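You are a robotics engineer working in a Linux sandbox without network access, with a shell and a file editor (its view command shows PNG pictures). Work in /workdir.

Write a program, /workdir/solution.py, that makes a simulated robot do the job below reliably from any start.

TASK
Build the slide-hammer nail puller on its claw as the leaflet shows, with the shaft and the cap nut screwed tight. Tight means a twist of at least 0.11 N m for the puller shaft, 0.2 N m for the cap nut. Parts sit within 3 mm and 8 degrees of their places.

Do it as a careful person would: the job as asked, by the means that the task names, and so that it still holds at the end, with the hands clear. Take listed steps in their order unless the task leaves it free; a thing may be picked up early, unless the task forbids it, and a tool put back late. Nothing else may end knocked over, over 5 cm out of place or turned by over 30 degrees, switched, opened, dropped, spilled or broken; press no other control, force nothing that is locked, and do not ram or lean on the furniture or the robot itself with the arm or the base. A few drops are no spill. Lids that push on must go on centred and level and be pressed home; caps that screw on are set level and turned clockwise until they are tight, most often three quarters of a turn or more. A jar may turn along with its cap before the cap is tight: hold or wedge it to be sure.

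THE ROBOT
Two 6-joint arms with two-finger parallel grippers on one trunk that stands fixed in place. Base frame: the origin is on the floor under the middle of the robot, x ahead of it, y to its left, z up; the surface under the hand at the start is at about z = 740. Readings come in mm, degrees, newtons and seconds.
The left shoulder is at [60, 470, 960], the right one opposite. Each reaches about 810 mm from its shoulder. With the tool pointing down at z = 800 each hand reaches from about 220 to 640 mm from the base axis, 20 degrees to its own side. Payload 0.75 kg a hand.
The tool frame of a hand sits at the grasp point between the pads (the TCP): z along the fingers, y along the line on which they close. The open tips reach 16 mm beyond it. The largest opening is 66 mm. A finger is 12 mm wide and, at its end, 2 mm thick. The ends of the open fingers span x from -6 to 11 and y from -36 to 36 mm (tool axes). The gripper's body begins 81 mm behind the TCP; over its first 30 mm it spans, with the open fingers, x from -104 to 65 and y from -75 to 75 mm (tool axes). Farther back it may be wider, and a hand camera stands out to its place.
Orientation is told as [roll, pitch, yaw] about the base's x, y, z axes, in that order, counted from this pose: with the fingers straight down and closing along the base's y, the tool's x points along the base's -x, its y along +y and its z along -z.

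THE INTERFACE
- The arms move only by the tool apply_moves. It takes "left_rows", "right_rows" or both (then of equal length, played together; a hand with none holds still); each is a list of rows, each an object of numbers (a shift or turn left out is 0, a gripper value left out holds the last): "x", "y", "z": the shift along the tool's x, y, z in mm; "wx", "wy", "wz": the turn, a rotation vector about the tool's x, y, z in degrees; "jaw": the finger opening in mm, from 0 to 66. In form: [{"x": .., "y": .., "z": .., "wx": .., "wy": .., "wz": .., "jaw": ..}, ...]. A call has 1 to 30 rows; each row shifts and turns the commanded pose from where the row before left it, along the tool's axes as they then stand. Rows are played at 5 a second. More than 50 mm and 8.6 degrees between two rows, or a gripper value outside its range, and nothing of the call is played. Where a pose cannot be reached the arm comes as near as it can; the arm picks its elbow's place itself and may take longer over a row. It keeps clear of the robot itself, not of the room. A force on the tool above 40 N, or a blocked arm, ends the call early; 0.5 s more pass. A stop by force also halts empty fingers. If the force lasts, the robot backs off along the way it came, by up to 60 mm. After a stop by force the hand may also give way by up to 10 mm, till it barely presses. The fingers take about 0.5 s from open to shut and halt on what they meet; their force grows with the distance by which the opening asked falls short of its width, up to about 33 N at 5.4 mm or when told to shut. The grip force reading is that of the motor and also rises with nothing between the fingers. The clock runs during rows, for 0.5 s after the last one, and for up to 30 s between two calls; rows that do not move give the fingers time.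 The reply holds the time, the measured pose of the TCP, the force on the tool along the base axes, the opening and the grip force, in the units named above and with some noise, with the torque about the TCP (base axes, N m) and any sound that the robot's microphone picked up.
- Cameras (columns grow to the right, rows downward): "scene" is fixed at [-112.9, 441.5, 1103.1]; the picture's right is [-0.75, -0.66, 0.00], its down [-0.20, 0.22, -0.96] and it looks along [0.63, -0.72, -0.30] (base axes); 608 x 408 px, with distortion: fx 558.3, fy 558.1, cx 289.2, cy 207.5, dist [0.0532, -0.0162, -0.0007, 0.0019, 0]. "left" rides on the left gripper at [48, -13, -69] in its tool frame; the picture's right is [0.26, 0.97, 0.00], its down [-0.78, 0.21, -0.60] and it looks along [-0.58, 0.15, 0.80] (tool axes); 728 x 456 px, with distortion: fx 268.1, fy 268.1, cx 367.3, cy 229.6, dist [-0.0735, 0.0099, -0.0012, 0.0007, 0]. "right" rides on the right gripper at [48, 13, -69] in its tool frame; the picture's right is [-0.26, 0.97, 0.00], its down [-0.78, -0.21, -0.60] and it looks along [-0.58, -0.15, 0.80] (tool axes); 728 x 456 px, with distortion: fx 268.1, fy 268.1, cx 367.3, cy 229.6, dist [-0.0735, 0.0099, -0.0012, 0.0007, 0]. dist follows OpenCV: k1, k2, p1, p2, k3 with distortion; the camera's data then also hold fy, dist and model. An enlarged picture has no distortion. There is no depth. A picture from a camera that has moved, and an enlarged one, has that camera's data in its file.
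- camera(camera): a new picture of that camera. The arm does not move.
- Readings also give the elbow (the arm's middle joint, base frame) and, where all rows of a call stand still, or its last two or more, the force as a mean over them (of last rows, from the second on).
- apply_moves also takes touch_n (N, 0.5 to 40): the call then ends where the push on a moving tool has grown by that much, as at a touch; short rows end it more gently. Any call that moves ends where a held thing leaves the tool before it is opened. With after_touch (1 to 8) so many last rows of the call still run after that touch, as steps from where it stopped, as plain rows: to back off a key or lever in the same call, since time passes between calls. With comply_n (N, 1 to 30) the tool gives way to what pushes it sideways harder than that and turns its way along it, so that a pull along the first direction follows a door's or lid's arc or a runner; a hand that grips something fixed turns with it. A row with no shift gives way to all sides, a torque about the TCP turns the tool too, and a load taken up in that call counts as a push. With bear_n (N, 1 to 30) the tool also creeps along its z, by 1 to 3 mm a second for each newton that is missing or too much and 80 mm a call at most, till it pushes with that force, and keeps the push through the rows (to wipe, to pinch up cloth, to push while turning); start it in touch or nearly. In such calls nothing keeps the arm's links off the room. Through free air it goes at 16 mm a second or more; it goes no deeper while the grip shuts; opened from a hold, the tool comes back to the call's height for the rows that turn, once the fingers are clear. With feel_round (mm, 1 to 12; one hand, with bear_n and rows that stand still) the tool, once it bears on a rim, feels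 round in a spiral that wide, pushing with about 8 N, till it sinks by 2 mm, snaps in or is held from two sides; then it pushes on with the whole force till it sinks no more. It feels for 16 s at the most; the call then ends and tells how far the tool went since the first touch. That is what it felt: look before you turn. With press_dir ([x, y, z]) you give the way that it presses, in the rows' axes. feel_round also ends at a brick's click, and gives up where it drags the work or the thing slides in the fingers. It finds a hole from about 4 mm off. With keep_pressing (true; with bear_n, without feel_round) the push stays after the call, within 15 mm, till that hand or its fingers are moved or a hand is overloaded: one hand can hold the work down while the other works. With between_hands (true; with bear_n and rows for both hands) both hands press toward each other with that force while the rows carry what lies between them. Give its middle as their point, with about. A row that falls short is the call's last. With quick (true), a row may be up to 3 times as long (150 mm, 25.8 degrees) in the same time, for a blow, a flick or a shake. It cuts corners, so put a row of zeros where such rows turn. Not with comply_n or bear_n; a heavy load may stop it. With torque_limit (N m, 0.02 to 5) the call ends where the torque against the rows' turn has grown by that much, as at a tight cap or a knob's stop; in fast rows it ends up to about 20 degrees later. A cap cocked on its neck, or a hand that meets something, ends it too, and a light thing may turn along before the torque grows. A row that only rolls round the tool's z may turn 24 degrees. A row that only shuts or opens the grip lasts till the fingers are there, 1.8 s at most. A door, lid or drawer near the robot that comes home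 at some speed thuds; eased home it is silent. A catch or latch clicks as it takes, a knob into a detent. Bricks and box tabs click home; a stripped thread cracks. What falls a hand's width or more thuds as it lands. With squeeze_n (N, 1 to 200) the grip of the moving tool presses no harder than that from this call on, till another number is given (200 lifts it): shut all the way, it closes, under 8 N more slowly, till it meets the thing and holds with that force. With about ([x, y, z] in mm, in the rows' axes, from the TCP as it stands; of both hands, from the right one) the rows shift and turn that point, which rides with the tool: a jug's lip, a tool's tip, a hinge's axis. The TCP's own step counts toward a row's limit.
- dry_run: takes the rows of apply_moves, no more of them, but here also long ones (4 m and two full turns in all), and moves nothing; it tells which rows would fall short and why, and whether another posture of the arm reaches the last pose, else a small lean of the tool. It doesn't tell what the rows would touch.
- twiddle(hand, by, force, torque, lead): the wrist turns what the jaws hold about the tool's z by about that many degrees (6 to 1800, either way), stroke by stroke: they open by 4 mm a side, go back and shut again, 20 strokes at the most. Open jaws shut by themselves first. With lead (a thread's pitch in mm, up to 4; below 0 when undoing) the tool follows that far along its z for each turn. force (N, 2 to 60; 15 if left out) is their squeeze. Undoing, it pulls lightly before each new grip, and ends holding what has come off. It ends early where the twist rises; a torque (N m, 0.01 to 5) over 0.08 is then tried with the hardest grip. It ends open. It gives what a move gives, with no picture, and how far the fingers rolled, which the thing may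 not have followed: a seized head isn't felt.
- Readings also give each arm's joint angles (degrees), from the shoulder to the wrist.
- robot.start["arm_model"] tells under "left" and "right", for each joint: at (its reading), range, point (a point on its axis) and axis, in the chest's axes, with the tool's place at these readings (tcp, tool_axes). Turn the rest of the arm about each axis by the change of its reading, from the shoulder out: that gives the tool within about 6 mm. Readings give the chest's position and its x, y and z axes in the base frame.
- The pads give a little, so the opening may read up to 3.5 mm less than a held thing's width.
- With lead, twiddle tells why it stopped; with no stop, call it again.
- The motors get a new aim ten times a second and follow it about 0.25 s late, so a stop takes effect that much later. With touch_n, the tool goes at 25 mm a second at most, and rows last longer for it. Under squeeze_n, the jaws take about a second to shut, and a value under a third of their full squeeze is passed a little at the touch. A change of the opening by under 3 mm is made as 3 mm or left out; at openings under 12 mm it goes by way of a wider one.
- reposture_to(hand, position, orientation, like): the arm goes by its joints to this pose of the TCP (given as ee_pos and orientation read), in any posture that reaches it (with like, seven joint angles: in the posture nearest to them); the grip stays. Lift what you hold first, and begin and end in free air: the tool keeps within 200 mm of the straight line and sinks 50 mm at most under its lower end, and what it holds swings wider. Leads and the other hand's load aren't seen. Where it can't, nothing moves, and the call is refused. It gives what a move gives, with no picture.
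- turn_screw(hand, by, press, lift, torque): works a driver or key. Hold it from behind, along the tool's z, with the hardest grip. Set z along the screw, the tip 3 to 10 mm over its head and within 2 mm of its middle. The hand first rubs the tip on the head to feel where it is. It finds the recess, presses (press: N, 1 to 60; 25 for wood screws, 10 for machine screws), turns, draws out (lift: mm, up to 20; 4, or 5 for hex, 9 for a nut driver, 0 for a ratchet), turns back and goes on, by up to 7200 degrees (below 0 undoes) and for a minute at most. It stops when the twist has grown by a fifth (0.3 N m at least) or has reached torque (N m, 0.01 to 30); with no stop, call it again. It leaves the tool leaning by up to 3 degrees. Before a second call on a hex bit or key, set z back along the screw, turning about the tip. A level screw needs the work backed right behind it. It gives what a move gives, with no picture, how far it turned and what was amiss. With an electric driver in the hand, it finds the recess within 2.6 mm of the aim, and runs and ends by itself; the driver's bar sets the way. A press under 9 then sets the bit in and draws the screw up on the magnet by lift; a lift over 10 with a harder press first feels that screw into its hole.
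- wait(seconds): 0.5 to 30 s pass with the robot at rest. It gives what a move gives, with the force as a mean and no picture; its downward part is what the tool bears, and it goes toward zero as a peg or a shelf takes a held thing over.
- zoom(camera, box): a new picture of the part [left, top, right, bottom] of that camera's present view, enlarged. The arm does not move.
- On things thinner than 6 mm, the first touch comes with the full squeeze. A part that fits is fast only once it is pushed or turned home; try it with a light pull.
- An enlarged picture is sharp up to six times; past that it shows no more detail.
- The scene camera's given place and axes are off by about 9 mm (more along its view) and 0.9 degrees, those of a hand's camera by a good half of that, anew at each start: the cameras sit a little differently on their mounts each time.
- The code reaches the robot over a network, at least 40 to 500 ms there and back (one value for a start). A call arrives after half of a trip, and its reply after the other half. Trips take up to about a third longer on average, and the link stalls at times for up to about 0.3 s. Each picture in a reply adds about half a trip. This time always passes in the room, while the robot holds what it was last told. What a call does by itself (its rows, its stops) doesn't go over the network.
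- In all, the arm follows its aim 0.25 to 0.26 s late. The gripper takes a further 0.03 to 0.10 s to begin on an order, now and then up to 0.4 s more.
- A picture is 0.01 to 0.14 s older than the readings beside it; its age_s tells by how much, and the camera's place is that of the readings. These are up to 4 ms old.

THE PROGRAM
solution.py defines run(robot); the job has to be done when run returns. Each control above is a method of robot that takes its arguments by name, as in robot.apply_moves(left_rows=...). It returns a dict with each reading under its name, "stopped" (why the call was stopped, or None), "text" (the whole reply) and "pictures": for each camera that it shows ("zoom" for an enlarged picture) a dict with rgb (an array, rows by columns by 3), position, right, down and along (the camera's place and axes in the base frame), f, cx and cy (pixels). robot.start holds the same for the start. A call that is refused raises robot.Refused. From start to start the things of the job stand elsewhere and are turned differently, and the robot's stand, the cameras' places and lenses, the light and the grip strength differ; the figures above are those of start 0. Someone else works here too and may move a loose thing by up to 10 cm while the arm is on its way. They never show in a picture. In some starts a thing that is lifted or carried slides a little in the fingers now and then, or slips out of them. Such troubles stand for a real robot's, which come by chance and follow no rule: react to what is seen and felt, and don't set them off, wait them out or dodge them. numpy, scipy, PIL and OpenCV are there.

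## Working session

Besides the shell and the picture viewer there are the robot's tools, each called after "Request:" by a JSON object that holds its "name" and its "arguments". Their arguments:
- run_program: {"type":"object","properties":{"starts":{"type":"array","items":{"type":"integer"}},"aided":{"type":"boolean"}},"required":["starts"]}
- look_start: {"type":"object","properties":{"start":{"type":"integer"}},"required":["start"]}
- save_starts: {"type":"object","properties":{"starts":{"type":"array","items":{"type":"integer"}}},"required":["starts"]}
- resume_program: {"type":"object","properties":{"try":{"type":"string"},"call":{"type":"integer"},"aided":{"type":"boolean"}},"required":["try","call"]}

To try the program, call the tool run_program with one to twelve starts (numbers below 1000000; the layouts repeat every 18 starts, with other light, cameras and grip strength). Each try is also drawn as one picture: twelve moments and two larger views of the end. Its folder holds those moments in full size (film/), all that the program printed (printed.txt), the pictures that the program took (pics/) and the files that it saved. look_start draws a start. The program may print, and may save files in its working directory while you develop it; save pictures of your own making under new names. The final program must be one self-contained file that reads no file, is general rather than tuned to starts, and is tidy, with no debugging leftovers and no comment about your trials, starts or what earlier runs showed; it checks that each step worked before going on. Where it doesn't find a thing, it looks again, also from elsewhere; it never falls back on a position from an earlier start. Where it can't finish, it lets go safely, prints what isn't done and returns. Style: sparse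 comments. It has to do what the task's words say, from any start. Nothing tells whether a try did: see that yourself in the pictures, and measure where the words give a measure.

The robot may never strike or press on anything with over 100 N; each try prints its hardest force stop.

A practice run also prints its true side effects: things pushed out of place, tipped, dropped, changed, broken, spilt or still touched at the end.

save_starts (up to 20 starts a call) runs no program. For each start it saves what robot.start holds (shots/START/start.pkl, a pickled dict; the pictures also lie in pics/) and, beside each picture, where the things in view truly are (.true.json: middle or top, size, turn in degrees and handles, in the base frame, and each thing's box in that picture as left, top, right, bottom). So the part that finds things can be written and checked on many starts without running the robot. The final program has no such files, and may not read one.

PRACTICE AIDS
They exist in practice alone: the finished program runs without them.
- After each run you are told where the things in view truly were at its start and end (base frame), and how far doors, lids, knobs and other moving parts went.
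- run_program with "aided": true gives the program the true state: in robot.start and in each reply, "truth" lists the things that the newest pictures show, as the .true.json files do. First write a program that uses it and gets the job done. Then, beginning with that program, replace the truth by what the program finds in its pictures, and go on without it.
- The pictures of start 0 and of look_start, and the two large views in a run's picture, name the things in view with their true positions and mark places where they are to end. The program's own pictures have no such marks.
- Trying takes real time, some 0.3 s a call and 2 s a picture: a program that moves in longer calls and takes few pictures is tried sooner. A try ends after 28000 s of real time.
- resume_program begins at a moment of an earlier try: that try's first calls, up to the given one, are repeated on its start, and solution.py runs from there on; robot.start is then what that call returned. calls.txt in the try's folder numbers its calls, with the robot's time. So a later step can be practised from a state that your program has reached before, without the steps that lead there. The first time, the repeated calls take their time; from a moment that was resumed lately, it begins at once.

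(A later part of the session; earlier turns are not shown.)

```bash
cd /workdir; ls; wc -l src/* tools/*
```

```text
pics
runs
shots
solution.py
src
start0
tools
  113 src/arm1.py
   19 src/e2.py
   21 src/e3.py
   14 src/e4.py
   13 src/e5.py
   22 src/e6.py
   33 src/e7.py
   26 src/e_cal.py
   70 src/kin0.py
   35 src/vis0.py
    1 tools/b.sh
   65 tools/ba.py
   58 tools/fitk.py
    1 tools/last.sh
    9 tools/lay.py
   14 tools/mont.py
   21 tools/rect.py
  535 total
```

```bash
cd /workdir; cat src/kin0.py src/vis0.py src/arm1.py
```

```text
import numpy as np, time, pickle
from scipy.spatial.transform import Rotation as Rot
np.set_printoptions(precision=2, suppress=True, linewidth=200)
R0=np.diag([-1.,1,-1])
D=np.pi/180
SH={'left':np.array([60.,470,960]),'right':np.array([60.,-470,960])}
SG={'left':np.array([-1,1,1,-1,1,-1.]),'right':np.ones(6)}
L1,L2,L3=np.hypot(300,60),300.,199.7
A0=np.arctan2(60,300)
def Rz(a): c,s=np.cos(a),np.sin(a); return np.array([[c,-s,0],[s,c,0],[0,0,1]])
def Ry(a): c,s=np.cos(a),np.sin(a); return np.array([[c,0,s],[0,1,0],[-s,0,c]])
def Rx(a): c,s=np.cos(a),np.sin(a); return np.array([[1,0,0],[0,c,-s],[0,s,c]])
def rv(R): return Rot.from_matrix(R).as_rotvec()
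def ex(v): return Rot.from_rotvec(v).as_matrix()
def fk(h,q):
    A=Rz(q[0]); p=SH[h]+A@Ry(q[1]+A0)[:,2]*L1
    B=A@Ry(q[1]+q[2]); p=p+B[:,2]*L2
    R=B@Rz(q[3])@Ry(q[4])@Rz(q[5])
    return p+R[:,2]*L3,R
def ik(h,p,R):
    w=p-R[:,2]*L3-SH[h]; d=np.linalg.norm(w)
    if d>L1+L2-1: return None
    q0=np.arctan2(w[1],w[0]); ch=np.arctan2(np.hypot(w[0],w[1]),w[2])
    a=np.arccos((L1*L1+d*d-L2*L2)/(2*L1*d)); b=np.arccos((L2*L2+d*d-L1*L1)/(2*L2*d))
    q1=ch-a-A0; q2=ch+b-q1
    M=(Rz(q0)@Ry(q1+q2)).T@R
    q3=np.arctan2(M[1,2],M[0,2])
    if np.hypot(M[1,2],M[0,2])<1e-6: q3=0
    if abs(q3)>np.pi/2: q3-=np.sign(q3)*np.pi
    N=Rz(-q3)@M; q4=np.arctan2(N[0,2],N[2,2]); N=Ry(-q4)@N
    return np.array([q0,q1,q2,q3,q4,np.arctan2(N[1,0],N[0,0])])
def pose(r,h):
    return np.array(r[h+'_ee_pos']), Rot.from_euler('xyz',r[h+'_orientation'],degrees=True).as_matrix()@R0
def joints(r,h): return np.delete(r[h+'_joint angles'],2)*SG[h]*D
def tool(az,tilt,roll=0): return Rz(az*D)@Ry((180-tilt)*D)@Rz(roll*D)
def radial(h,p): return np.arctan2(p[1]-SH[h][1],p[0]-SH[h][0])/D
LOG=[]
def log(*a):
    with open('log.txt','a') as f: print(*a,file=f)
class Arm:
    def __init__(s,robot,h):
        s.robot,s.h=robot,h; s.r=robot.start; s.p,s.R=pose(s.r,h)
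    def rows(s,poses,jaw=None):
        out=[]
        for p,R in poses:
            d=s.R.T@(p-s.p); w=rv(s.R.T@R)/D
            out.append(dict(zip(('x','y','z','wx','wy','wz'),map(float,[*d,*w]))))
            if jaw is not None: out[-1]['jaw']=jaw
            s.p,s.R=p,R
        return out
    def play(s,poses,jaw=None,**k):
        for i in range(0,len(poses),30):
            s.r=s.robot.apply_moves(**{s.h+'_rows':s.rows(poses[i:i+30],jaw)},**k)
            if s.r['stopped']: log('STOP',s.r['stopped']); break
        return s.r
    def line(s,p,R,mm=30,deg=7):
        p=np.array(p,float); w=rv(s.R.T@R)
        n=max(1,int(np.ceil(max(np.linalg.norm(p-s.p)/mm,np.linalg.norm(w)/D/deg))))
        return [(s.p+(p-s.p)*t,s.R@ex(w*t)) for t in np.arange(1,n+1)/n]
    def jline(s,p,R,mm=40,deg=8):
        qa,qb=ik(s.h,s.p,s.R),ik(s.h,np.array(p,float),R)
        for n in range(1,200):
            P=[fk(s.h,qa+(qb-qa)*t) for t in np.arange(n+1)/n]
            if all(np.linalg.norm(a[0]-b[0])<mm and np.linalg.norm(rv(a[1].T@b[1]))<deg*D for a,b in zip(P,P[1:])): return P[1:]
    def go(s,p,R,jaw=None,hold=1,**k):
        P=s.line(p,R); return s.play(P+[P[-1]]*hold,jaw,**k)
    def show(s,t=''):
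        r,h=s.r,s.h; p,R=pose(r,h)
        log(t,r['time'],'p',p,'err',p-s.p,rv(R@s.R.T)/D,'q',joints(r,h)/D,'F',r[h+'_wrist_force'],r[h+'_wrist_torque'],r[h+'_opening'],r[h+'_grasp_force'],r['stopped'] or '')
def slim(r): return {k:v for k,v in r.items() if k not in('pictures',)}
import cv2
from scipy.ndimage import map_coordinates
class View:
    def __init__(s,pic,C=None,R=None):
        s.rgb=pic['rgb']; s.h,s.w=s.rgb.shape[:2]
        s.f=np.array([pic['f'],pic.get('fy',pic['f'])]); s.c=np.array([pic['cx'],pic['cy']]); s.k=np.array(pic.get('dist',[0.]*5),float)
        s.C=np.array(pic['position'],float) if C is None else C
        s.R=Rot.from_matrix(np.array([pic['right'],pic['down'],pic['along']]).T).as_matrix() if R is None else R
        s.im=cv2.GaussianBlur(np.sqrt(s.rgb.astype(np.float32)+4)*16,(0,0),0.7)
    def project(s,X):
        Y=(np.asarray(X,float)-s.C)@s.R; z=np.maximum(Y[...,2],1e-3); x,y=Y[...,0]/z,Y[...,1]/z
        r=np.minimum(x*x+y*y,6); k=s.k; g=1+r*(k[0]+r*(k[1]+r*k[4]))
        return np.stack([x*g+2*k[2]*x*y+k[3]*(r+2*x*x),y*g+k[2]*(r+2*y*y)+2*k[3]*x*y],-1)*s.f+s.c
    def ray(s,uv):
        K=np.array([[s.f[0],0,s.c[0]],[0,s.f[1],s.c[1]],[0,0,1]])
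        n=cv2.undistortPointsIter(np.array(uv,float).reshape(-1,1,2),K,s.k,None,None,(3,30,1e-9))[:,0]
        return np.c_[n,np.ones(len(n))]@s.R.T
    def onplane(s,uv,z):
        r=s.ray(uv); return s.C+r*((z-s.C[2])/r[:,2])[:,None]
    def inside(s,uv,m=3): return (uv[...,0]>m)&(uv[...,1]>m)&(uv[...,0]<s.w-1-m)&(uv[...,1]<s.h-1-m)
    def sample(s,uv):
        u=uv.reshape(-1,uv.shape[-2],2).astype(np.float32)
        return cv2.remap(s.im,u[...,0],u[...,1],cv2.INTER_LINEAR,borderMode=cv2.BORDER_REPLICATE).reshape(*uv.shape[:-1],3)
def circle(c,r,n=48):
    a=np.arange(n)*2*np.pi/n; u=np.c_[np.cos(a),np.sin(a),0*a]
    return c+r*u,np.c_[-u[:,1],u[:,0],0*a]
def edges(v,X,T,rng):
    uv=v.project(X); t=v.project(X+0.05*T)-uv; t/=np.linalg.norm(t,axis=1,keepdims=True)+1e-12; n=np.c_[t[:,1],-t[:,0]]
    o=np.arange(-rng-1,rng+1.01,0.5)
    P=sum(v.sample(uv[:,None]+o[:,None]*n[:,None]+k*t[:,None]) for k in(-1,0,1))/3
    g=np.linalg.norm(P[:,2:]-P[:,:-2],axis=2); o=o[1:-1]
    pk=(g[:,1:-1]>=g[:,2:])&(g[:,1:-1]>=g[:,:-2])
    i=np.argmax(pk*g[:,1:-1]*np.exp(-0.5*(o[1:-1]/rng)**2),1)+1; k=np.arange(len(i))
    a,b,c=g[k,i-1],g[k,i],g[k,i+1]; off=o[i]+0.25*np.clip((a-c)/np.minimum(a-2*b+c,-1e-6),-1,1)
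    return uv+off[:,None]*n,n,b*pk.any(1)*v.inside(uv)
from scipy.optimize import least_squares
def chain(q):
    A=Rz(q[0]); p=A@Ry(q[1]+A0)[:,2]*L1
    B=A@Ry(q[1]+q[2]); p=p+B[:,2]*L2
    R=B@Rz(q[3])@Ry(q[4])@Rz(q[5])
    return p+R[:,2]*L3,R
CAL4={'left':dict(mo=[47.55881, -11.92076, -68.73183, -0.5455, -0.41894, 1.26387],cam=[6.02,-0.42,-6.35,0.65,-0.07,0.66],off=[-0.16,-0.05,-0.48,-1.69,0.06,1.56],base=[-0.05,1.46,0.39,-0.05,0.13,-0.16]),
 'right':dict(mo=[48.05659, 12.61737, -68.69797, -0.44915, -0.58336, 1.75814],cam=[0.08,2.07,-12.17,0.03,0.15,0.01],off=[-0.59,-0.56,0.54,1.33,2.32,1.73],base=[0.05,-1.46,0.66,0.22,0.32,-0.59])}
def W4(p): return np.array([450,-80,740.])+Rz(-0.82*D)@(np.array(p,float)-[450,-80,740.])+[-4.48,-5.38,0]
class Hand(Arm):
    def __init__(s,robot,h,cal=CAL4):
        Arm.__init__(s,robot,h); c={k:np.array(v) for k,v in cal[h].items()}
        s.off=c['off']*D; s.bp=SH[h]+c['base'][:3]; s.bR=ex(c['base'][3:]*D)
        s.cp=c['mo'][:3]+c['cam'][:3]; s.cR=ex(c['cam'][3:]*D)@ex(c['mo'][3:]); s.mo=c['mo']
        s.qc=s.q()
    def true(s,q):
        p,R=chain(q+s.off); return s.bp+s.bR@p,s.bR@R
    def q(s,r=None):
        r=r or s.r; q=joints(r,s.h); p,R=pose(r,s.h)
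        def res(x):
            a,B=fk(s.h,x); return np.r_[(a-p)/0.1,rv(B@R.T)/D/0.06,(x-q)/D/0.15]
        return least_squares(res,q,method='lm').x
    def solve(s,p,R,q0=None,free=None):
        if q0 is None: q0=ik(s.h,np.array(p,float),R)
        def res(x):
            a,B=s.true(x); w=rv(B@R.T)/D
            if free: return np.r_[a-p,w[:2]*3,w[2]*1e-3,x[3]/D*0.3]
            return np.r_[a-p,w*3,(x[3]-q0[3])*0.3]
        return least_squares(res,q0,method='lm').x
    def playq(s,Q,jaw=None,**k):
        s.qc=Q[-1]; return s.play([fk(s.h,q) for q in Q],jaw,**k)
    def jpath(s,q,mm=45,deg=8):
        for n in range(1,300):
            Q=[s.qc+(q-s.qc)*t for t in np.arange(n+1)/n]; P=[fk(s.h,x) for x in Q]
            if all(np.linalg.norm(a[0]-b[0])<mm and np.linalg.norm(rv(a[1].T@b[1]))<deg*D for a,b in zip(P,P[1:])): return Q[1:]
    def to(s,p,R,jaw=None,hold=1,free=None,**k):
        q=s.solve(p,R,free=free); s.playq(s.jpath(q)+[q]*hold,jaw,**k); return q
    def view(s,pic):
        R=Rot.from_matrix(np.array([pic['right'],pic['down'],pic['along']]).T).as_matrix()@ex(s.mo[3:]).T; p=pic['position']-R@s.mo[:3]
        q=joints(s.r,s.h)
        def res(x):
            a,B=fk(s.h,x); return np.r_[(a-p)/0.1,rv(B@R.T)/D/0.03,(x-q)/D/0.3]
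        q=least_squares(res,q,method='lm').x; p,R=s.true(q)
        v=View(pic,p+R@s.cp,R@s.cR); v.q=q; v.tool=(p,R); return v
    def look(s,X=None,mm=30,tag=''):
        if X is None: pic=s.robot.camera(camera=s.h)['pictures'][s.h]
        else:
            p,R=s.true(s.q()); v=View(s.robot.start['pictures'][s.h] if s.h in s.robot.start['pictures'] else PIC0[s.h],p+R@s.cp,R@s.cR)
            u=v.project(np.array(X,float)); d=max(mm*268/np.linalg.norm(X-v.C),38)
            u=np.clip(u,20,[v.w-20,v.h-20]); box=[int(max(0,u[0]-d*1.6)),int(max(0,u[1]-d)),int(min(v.w,u[0]+d*1.6)),int(min(v.h,u[1]+d))]
            pic=s.robot.zoom(camera=s.h,box=box)['pictures']['zoom']
        v=s.view(pic); SAVED.append(dict(tag=tag,pic=pic,C=v.C,R=v.R,tool=v.tool,h=s.h)); pickle.dump(SAVED[-1],open(f'v_{len(SAVED):02d}_{tag}.pkl','wb')); return v
    def aim(s,X,dist,az,el,up=22):
        d=np.array([np.cos(az*D)*np.cos(el*D),np.sin(az*D)*np.cos(el*D),-np.sin(el*D)])
        R=tool(az,90-el-36+up); return s.to(np.array(X)-d*dist-R@s.cp,R,hold=2)
    def tshow(s,t=''):
        r,h=s.r,s.h; q=s.q(); p,R=s.true(q)
        log(t,r['time'],'p',p,'c-q',(s.qc-q)/D,'q',(q/D).round(1),'F',r[h+'_wrist_force'],r[h+'_wrist_torque'],r[h+'_opening'],r[h+'_grasp_force'],r['stopped'] or '')
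SAVED=[]
PIC0={h:dict(rgb=np.zeros((456,728,3),np.uint8),f=268.1,cx=367.3,cy=229.6,dist=[-0.0735,0.0099,-0.0012,0.0007,0],position=[0,0,0],right=[1,0,0],down=[0,1,0],along=[0,0,1]) for h in SH}
def slack(q):
    e=np.sin(q[1]+A0)*L1; w=e+np.sin(q[1]+q[2])*L2; t=w+85*np.sin(q[1]+q[2]+q[4])
    g=9.81e-3*(0.56*e+0.75*(0.4*e+0.6*w)+0.75*t)
    hi=np.array([.13,.45-.1*(g-6),.38,.35,.0,.25]); lo=np.array([-.13,-.6-.25*(g-5.5),-.38,-.05,-.35,-.4])
    return (hi+lo)/2*D,(hi-lo)/2*D
def follow(s,Q,jaw=None,hold=1,**k):
    out=[]; prev=getattr(s,'qd',s.qc); sg=getattr(s,'sg',np.zeros(6)); s.corr=getattr(s,'corr',np.zeros(6))
    for q in Q:
        sg=np.clip(sg+(q-prev)/(0.08*D),-1,1); prev=q; b,d=slack(q); out.append(q+b+sg*d+s.corr)
    s.qd,s.sg=prev,sg
    return s.playq(out+[out[-1]]*hold,jaw,**k)
def jp(s,q,mm=40,deg=7):
    qa=getattr(s,'qd',s.qc)
    for n in range(1,300):
        Q=[qa+(q-qa)*t for t in np.arange(n+1)/n]; P=[fk(s.h,x) for x in Q]
        if all(np.linalg.norm(a[0]-b[0])<mm and np.linalg.norm(rv(a[1].T@b[1]))<deg*D for a,b in zip(P,P[1:])): return Q[1:]
def to(s,p,R,jaw=None,hold=1,free=None,q0=None,**k):
    q=s.solve(p,R,q0,free=free); s.follow(s.jp(q),jaw,hold,**k); return q
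def lin(s,p,R=None,mm=8,jaw=None,hold=1,**k):
    a,A=s.true(s.qd); R=A if R is None else R; p=np.array(p,float); w=rv(A.T@R); n=max(1,int(np.ceil(max(np.linalg.norm(p-a)/mm,np.linalg.norm(w)/D/6))))
    Q=[s.qd]
    for t in np.arange(1,n+1)/n: Q.append(s.solve(a+(p-a)*t,A@ex(w*t),Q[-1]))
    return s.follow(Q[1:],jaw,hold,**k)
def trim(s,pt=np.zeros(3),tol=0.7,n=6,zw=1):
    a,A=s.true(s.qd); goal=a+A@pt
    for i in range(n):
        q=s.q(); p,R=s.true(q); e=(goal-p-R@pt); log('  trim',e,(s.qd-q)/D)
        if np.linalg.norm(e*[1,1,zw])<tol: return True
        d=s.qd-q; new=np.where(abs(d)>np.array([.04,.05,.06,.2,.15,.3])*D,np.sign(d),0)
        same=new==s.sg; s.corr=s.corr+np.where(same,d*0.9,0); s.sg=np.where(new!=0,new,s.sg*0.5)
        s.follow([s.qd],hold=1)
def truth(s,names,r=None):
    for t in (r or s.r).get('truth',[]):
        if t['name'] in names: log('   T',t['name'],t['centre'],t['yaw'],t['tilt'],t['foot_top_z'])
Hand.follow,Hand.jp,Hand.to,Hand.lin,Hand.trim,Hand.truth=follow,jp,to,lin,trim,truth
def resume(s,cq):
    q=s.q(); s.qd=q.copy(); s.qc=q+np.array(cq)*D; s.p,s.R=fk(s.h,s.qc); s.sg=np.zeros(6); s.corr=np.zeros(6)
def orbit(s,c,deg,dz=0,step=7,jaw=None,hold=1,**k):
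    a,A=s.true(s.qd); n=int(np.ceil(abs(deg)/step)); Q=[s.qd]
    for t in np.arange(1,n+1)/n:
        Z=Rz(deg*t*D); Q.append(s.solve(c+Z@(a-c)+[0,0,dz*t],Z@A,Q[-1]))
    return s.follow(Q[1:],jaw,hold,**k)
def dump(s):
    log('STATE',s.h,repr({k:np.round(getattr(s,k),6).tolist() for k in('qc','qd','sg','corr')}))
def restore(s,d):
    for k,v in d.items(): setattr(s,k,np.array(v))
    s.p,s.R=fk(s.h,s.qc)
Hand.resume,Hand.orbit,Hand.dump,Hand.restore=resume,orbit,dump,restore
def gpoint(th,u,f=-2):
    s,c=np.sin(th*D),np.cos(th*D); return np.array([8.7-f*c-u*s,0,16+f*s-u*c])
def put(s,P,gp,th,az=None,**k):
    P=np.array(P,float); R=tool(radial(s.h,P) if az is None else az,th); return P-R@gp,R
Hand.put=put
```

```bash
cd /workdir; cat src/e7.py; cat src/e5.py; cat tools/rect.py; cat tools/ba.py; ls runs; ls runs/011_start4 runs/011_start4/pics | head -80
```

```text
def run(robot):
    L,Rr=Hand(robot,'left'),Hand(robot,'right')
    N=('puller shaft','puller claw')
    Rr.restore({'qc': [1.164388, 0.819891, 1.499179, 1.689714, -1.386756, -0.885003], 'qd': [1.162119, 0.816111, 1.505812, 1.683606, -1.380647, -0.878022], 'sg': [1, 1, -1, 1, -1, -1], 'corr': [0.]*6})
    stud=W4([450.3,-99.9,782]); gp=np.array([3.5,0,9])
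    Rr.follow([Rr.qd],jaw=40); Rr.lin(*Rr.put(np.r_[stud[:2],850],gp,55,79),mm=25); Rr.lin(*Rr.put(np.r_[stud[:2],783],gp,55,79),mm=20); Rr.trim(tol=1.5,n=2)
    Rr.follow([Rr.qd],jaw=0,hold=3); Rr.tshow('shut'); Rr.truth(N[:1])
    for k in range(10):
        Rr.orbit(stud,-7.5,step=4); Rr.tshow('cw'); Rr.truth(N[:1])
    Rr.follow([Rr.qd],jaw=40); Rr.truth(N); Rr.corr*=0
    p,R=Rr.true(Rr.qd); Rr.lin(p-R[:,2]*70,mm=30); Rr.to(*Rr.put([400,-150,1040],gp,30)); Rr.to(*Rr.put(np.r_[stud[:2],1020],gp,0)); Rr.lin(*Rr.put(np.r_[stud[:2],992],gp,0));Rr.trim(tol=1.5,n=2)
    for jaw in(30,0):
        Rr.follow([Rr.qd],jaw=jaw,hold=3); T=[]
        for k in range(6):
            Rr.orbit(stud,-8,step=4); T.append(Rr.r['right_wrist_torque'][2])
        log('torque',jaw,T); Rr.tshow(); Rr.truth(N[:1])
        Rr.follow([Rr.qd],jaw=30); Rr.orbit(stud,48)
    Rr.corr*=0; Rr.lin(*Rr.put(np.r_[stud[:2],1022],gp,0)); Rr.to(*Rr.put([380,-170,1040],gp,48))
    for nm,c,h,dia,zr in(('anvil ring',[489,46],9,30,975),('rubber buffer',[563,-147],10,26,803)):
        c=W4([*c,740]); th=48; gp=gpoint(th,-1); N=(nm,'puller claw')
        Rr.to(*Rr.put(c+[-80,-60,300],gp,th),jaw=dia+16); Rr.to(*Rr.put(c+[0,0,100],gp,th)) if nm[0]=='a' else Rr.to(*Rr.put(c+[0,0,300],gp,th,20))
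        az=None if nm[0]=='a' else 15
        Rr.lin(*Rr.put(c+[0,0,15],gp,th,az),mm=25); Rr.trim(tol=1.2,n=3); Rr.lin(*Rr.put(c,gp,th,az),mm=5); Rr.trim(tol=1,n=2); Rr.tshow('at')
        Rr.look(None,0,'pick'); Rr.follow([Rr.qd],jaw=0,hold=3); Rr.tshow('shut'); Rr.truth(N[:1]); Rr.corr*=0
        Rr.lin(*Rr.put(c+[0,0,290],gp,th,az),mm=30); top=np.r_[stud[:2],1001]
        Rr.to(*Rr.put(top+[0,0,25],gp,th)); Rr.lin(*Rr.put(top+[0,0,5],gp,th),mm=6); Rr.trim(); Rr.tshow('over')
        Rr.look(top,25,'over'); Rr.follow([Rr.qd]); Rr.truth(N)
        for z in (995,975,930,910,890,850,820,803):
            if z>=zr: Rr.lin(*Rr.put(np.r_[stud[:2],z],gp,th),mm=8); Rr.tshow(f'z{z}'); Rr.truth(N)
        Rr.follow([Rr.qd],jaw=dia+14,hold=2); log(Rr.r['text'].split('chest axes')[1][50:],[k for k in Rr.r if 'sound' in k]); Rr.corr*=0
        p,R=Rr.true(Rr.qd); Rr.lin(p-R[:,2]*70,mm=30); Rr.truth(N); p,R=Rr.true(Rr.qd); Rr.lin([*p[:2],1040],mm=40)
    robot.zoom(camera='scene',box=[200,200,340,300])
    Rr.follow([Rr.qd],jaw=40);Rr.truth(('anvil ring','rubber buffer')); Rr.dump()
def run(robot):
    L,Rr=Hand(robot,'left'),Hand(robot,'right')
    N=('puller shaft','puller claw')
    Rr.restore({'qc': [1.157816, 0.862322, 1.486109, 1.670011, -1.384509, -0.851086], 'qd': [1.155547, 0.862166, 1.493963, 1.669138, -1.371157, -0.845763], 'sg': [1.0, 1.0, -1.0, 1.0, -1.0, -1.0], 'corr': [0.0, -0.003491, -0.001222, -0.005236, -0.007243, 0.001658]})
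    Rr.corr*=0; stud=W4([450.3,-99.9,782]); gp=np.array([2.5,0,7])
    Rr.follow([Rr.qd],jaw=35,hold=3); Rr.tshow('open'); Rr.truth(N)
    R=tool(-20,75); Rr.lin(np.r_[stud[:2],865]-R@gp,R)
    for k in range(15):
        Rr.orbit(stud,130,step=8,hold=0); Rr.follow([Rr.qd],jaw=0,hold=3); Rr.tshow('shut'); Rr.truth(N[:1])
        Rr.orbit(stud,-130,step=8); Rr.tshow('cw'); Rr.truth(N)
        Rr.follow([Rr.qd],jaw=35,hold=1)
    robot.zoom(camera='scene',box=[230,240,320,300])
    Rr.truth(N); Rr.dump()
import sys,pickle,glob
exec(open('src/kin0.py').read()+open('src/vis0.py').read()+open('src/arm1.py').read())
def load(f):
    d=pickle.load(open(f,'rb')); v=View(d['pic'],d['C'],d['R']); v.tool=d['tool']; return v
def rect(v,o,a,b,ra,rb,ppm,grid=5):
    A=np.arange(ra[0],ra[1],1/ppm);B=np.arange(rb[0],rb[1],1/ppm)
    X=np.array(o,float)+A[None,:,None]*np.array(a)+B[:,None,None]*np.array(b); uv=v.project(X).astype(np.float32)
    im=cv2.remap(v.rgb,uv[...,0],uv[...,1],cv2.INTER_CUBIC); ov=im.copy()
    for g in range(int(np.ceil(ra[0]/grid))*grid,int(ra[1])+1,grid):
        x=int(round((g-ra[0])*ppm)); cv2.line(ov,(x,0),(x,len(B)),(0,255,0),1); cv2.putText(im,str(g),(x+1,10),0,.33,(255,0,255))
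    for g in range(int(np.ceil(rb[0]/grid))*grid,int(rb[1])+1,grid):
        y=int(round((g-rb[0])*ppm)); cv2.line(ov,(0,y),(len(A),y),(0,255,0),1); cv2.putText(im,str(g),(0,y-1),0,.33,(255,0,255))
    return cv2.addWeighted(im,.75,ov,.25,0)
def save(ims,f='/tmp/a.png',W=1500):
    x=y=h=0;pos=[]
    for i in ims:
        if x+i.shape[1]>W: x=0;y+=h;h=0
        pos.append((x,y));x+=i.shape[1]+4;h=max(h,i.shape[0]+4)
    M=np.zeros((y+h,max(p[0]+i.shape[1] for p,i in zip(pos,ims)),3),np.uint8)
    for (x,y),i in zip(pos,ims): M[y:y+i.shape[0],x:x+i.shape[1]]=i
    cv2.imwrite(f,M[...,::-1])
import sys,pickle,cv2; sys.path.insert(0,'src')
from kin0 import *
from scipy.optimize import least_squares
from scipy.sparse import lil_matrix
data=pickle.load(open(sys.argv[1],'rb'))
sift=cv2.SIFT_create(3000,contrastThreshold=0.012)
F=[]
for d in data:
    p=d['pic']; g=cv2.cvtColor(p['rgb'],cv2.COLOR_RGB2GRAY)
    m=cv2.erode((cv2.GaussianBlur(g,(0,0),4)>62).astype(np.uint8),np.ones((9,9)))
    k,de=sift.detectAndCompute(g,m)
    K=np.array([[p['f'],0,p['cx']],[0,p['fy'],p['cy']],[0,0,1]])
    uv=cv2.undistortPointsIter(np.array([x.pt for x in k])[:,None],K,np.array(p['dist']),None,None,(3,30,1e-9))[:,0] if hasattr(cv2,'undistortPointsIter') else cv2.undistortPoints(np.array([x.pt for x in k])[:,None],K,np.array(p['dist']))[:,0]
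    de=np.sqrt(de/de.sum(1,keepdims=True)).astype(np.float32)
    d['C']=np.array(p['position']); d['Rc']=Rot.from_matrix(np.array([p['right'],p['down'],p['along']]).T).as_matrix()
    F.append((uv,de))
print([len(f[0]) for f in F])
par={}
def find(a):
    while par.setdefault(a,a)!=a: a=par[a]
    return a
for i in range(len(data)):
  for j in range(i):
    S=F[i][1]@F[j][1].T; o=np.argsort(-S,1)[:,:2]; n=np.arange(len(S))
    d1,d2=np.sqrt(np.maximum(2-2*S[n,o[:,0]],0)),np.sqrt(2-2*S[n,o[:,1]])
    ok=(d1<0.78*d2)&(S.argmax(0)[o[:,0]]==n); a=n[ok]; b=o[ok,0]
    if len(a)<20: continue
    E,m=cv2.findEssentialMat(F[i][0][a],F[j][0][b],np.eye(3),cv2.RANSAC,0.999,0.8/268)
    if E is None or m.sum()<18 or E.shape!=(3,3): continue
    R1,R2,t=cv2.decomposeEssentialMat(E); Rn=data[j]['Rc'].T@data[i]['Rc']
    if min(np.linalg.norm(rv(R@Rn.T)) for R in(R1,R2))>10*D: continue
    for x,y in zip(a[m[:,0]>0],b[m[:,0]>0]): par[find((i,x))]=find((j,y))
T={}
for a in list(par): T.setdefault(find(a),[]).append(a)
tr=[t for t in T.values() if len(t)>=3 and len({a[0] for a in t})==len(t)]
print(len(tr),'tracks')
obs=[];X=[]
for t in tr:
    A=np.zeros((3,3));b=np.zeros(3);rs=[]
    for i,k in t:
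        r=data[i]['Rc']@np.r_[F[i][0][k],1]; r/=np.linalg.norm(r); M=np.eye(3)-np.outer(r,r); A+=M;b+=M@data[i]['C'];rs.append(r)
    if np.linalg.eigvalsh(A)[0]<0.03: continue
    x=np.linalg.solve(A,b)
    if min((x-data[i]['C'])@data[i]['Rc'][:,2] for i,k in t)<60: continue
    for i,k in t: obs.append((i,len(X),*F[i][0][k]))
    X.append(x)
obs=np.array(obs);X=np.array(X); ci=obs[:,0].astype(int);pi=obs[:,1].astype(int);uv=obs[:,2:]
C0=np.array([d['C'] for d in data]);Rc0=np.array([d['Rc'] for d in data]); C=C0.copy();Rc=Rc0.copy(); nc=len(C)
def skew(v): 
    S=np.zeros((len(v),3,3)); S[:,0,1]=-v[:,2];S[:,0,2]=v[:,1];S[:,1,0]=v[:,2];S[:,1,2]=-v[:,0];S[:,2,0]=-v[:,1];S[:,2,1]=v[:,0]; return S
import scipy.sparse as sp, scipy.sparse.linalg as spl
for it in range(30):
    Y=np.einsum('nji,nj->ni',Rc[ci],X[pi]-C[ci]); e=(Y[:,:2]/Y[:,2:]-uv)*268
    n=np.linalg.norm(e,axis=1); sc=max(0.5,20*0.7**it); w=1/np.sqrt(1+(n/sc)**2)
    J=np.zeros((len(Y),2,3));J[:,0,0]=J[:,1,1]=1/Y[:,2];J[:,:,2]=-Y[:,:2]/Y[:,2:]**2;J*=268*w[:,None,None]
    JX=J@Rc[ci].transpose(0,2,1); Jw=JX@skew(X[pi]-C[ci])
    V=np.concatenate([-JX,Jw,JX],2); cols=np.concatenate([6*ci[:,None]+np.arange(6),6*nc+3*pi[:,None]+np.arange(3)],1)
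    A=sp.csr_matrix((V.ravel(),(np.repeat(np.arange(2*len(Y)),9),np.repeat(cols,2,0).ravel())))
    pw=np.r_[np.tile([.01,.01,.01,.1,.1,.1],nc),np.full(3*len(X),1e-3)]
    pr=np.r_[np.c_[C-C0,Rot.from_matrix(Rc@Rc0.transpose(0,2,1)).as_rotvec()].ravel(),np.zeros(3*len(X))]
    dx=-spl.spsolve((A.T@A+sp.diags(pw**2)).tocsc(),A.T@(e*w[:,None]).ravel()+pw**2*pr)
    dc=dx[:6*nc].reshape(-1,6);C+=dc[:,:3];Rc=Rot.from_rotvec(dc[:,3:]).as_matrix()@Rc;X+=dx[6*nc:].reshape(-1,3)
print('median px',np.median(n),np.bincount(ci,n<1).astype(int))
for d,c,R,m in zip(data,C,Rc,np.bincount(ci,n<1)): d['Ct']=c;d['Rt']=R;d['n']=m
pickle.dump((data,X,obs,n),open(sys.argv[2],'wb'))
002_start0
003_start0
004_start4
005_start4
006_start4
007_start4
008_start4
009_start4
010_start4
011_start4
runs/011_start4:
calls.txt
film
film.png
log.txt
pics
printed.txt
solution.py
v_01_pick.pkl
v_02_over.pkl
v_03_pick.pkl
v_04_over.pkl

runs/011_start4/pics:
131_zoom.json
131_zoom.png
189_right.json
189_right.png
201_zoom.json
201_zoom.png
218_right.json
218_right.png
227_zoom.json
227_zoom.png
241_zoom.json
241_zoom.png
```

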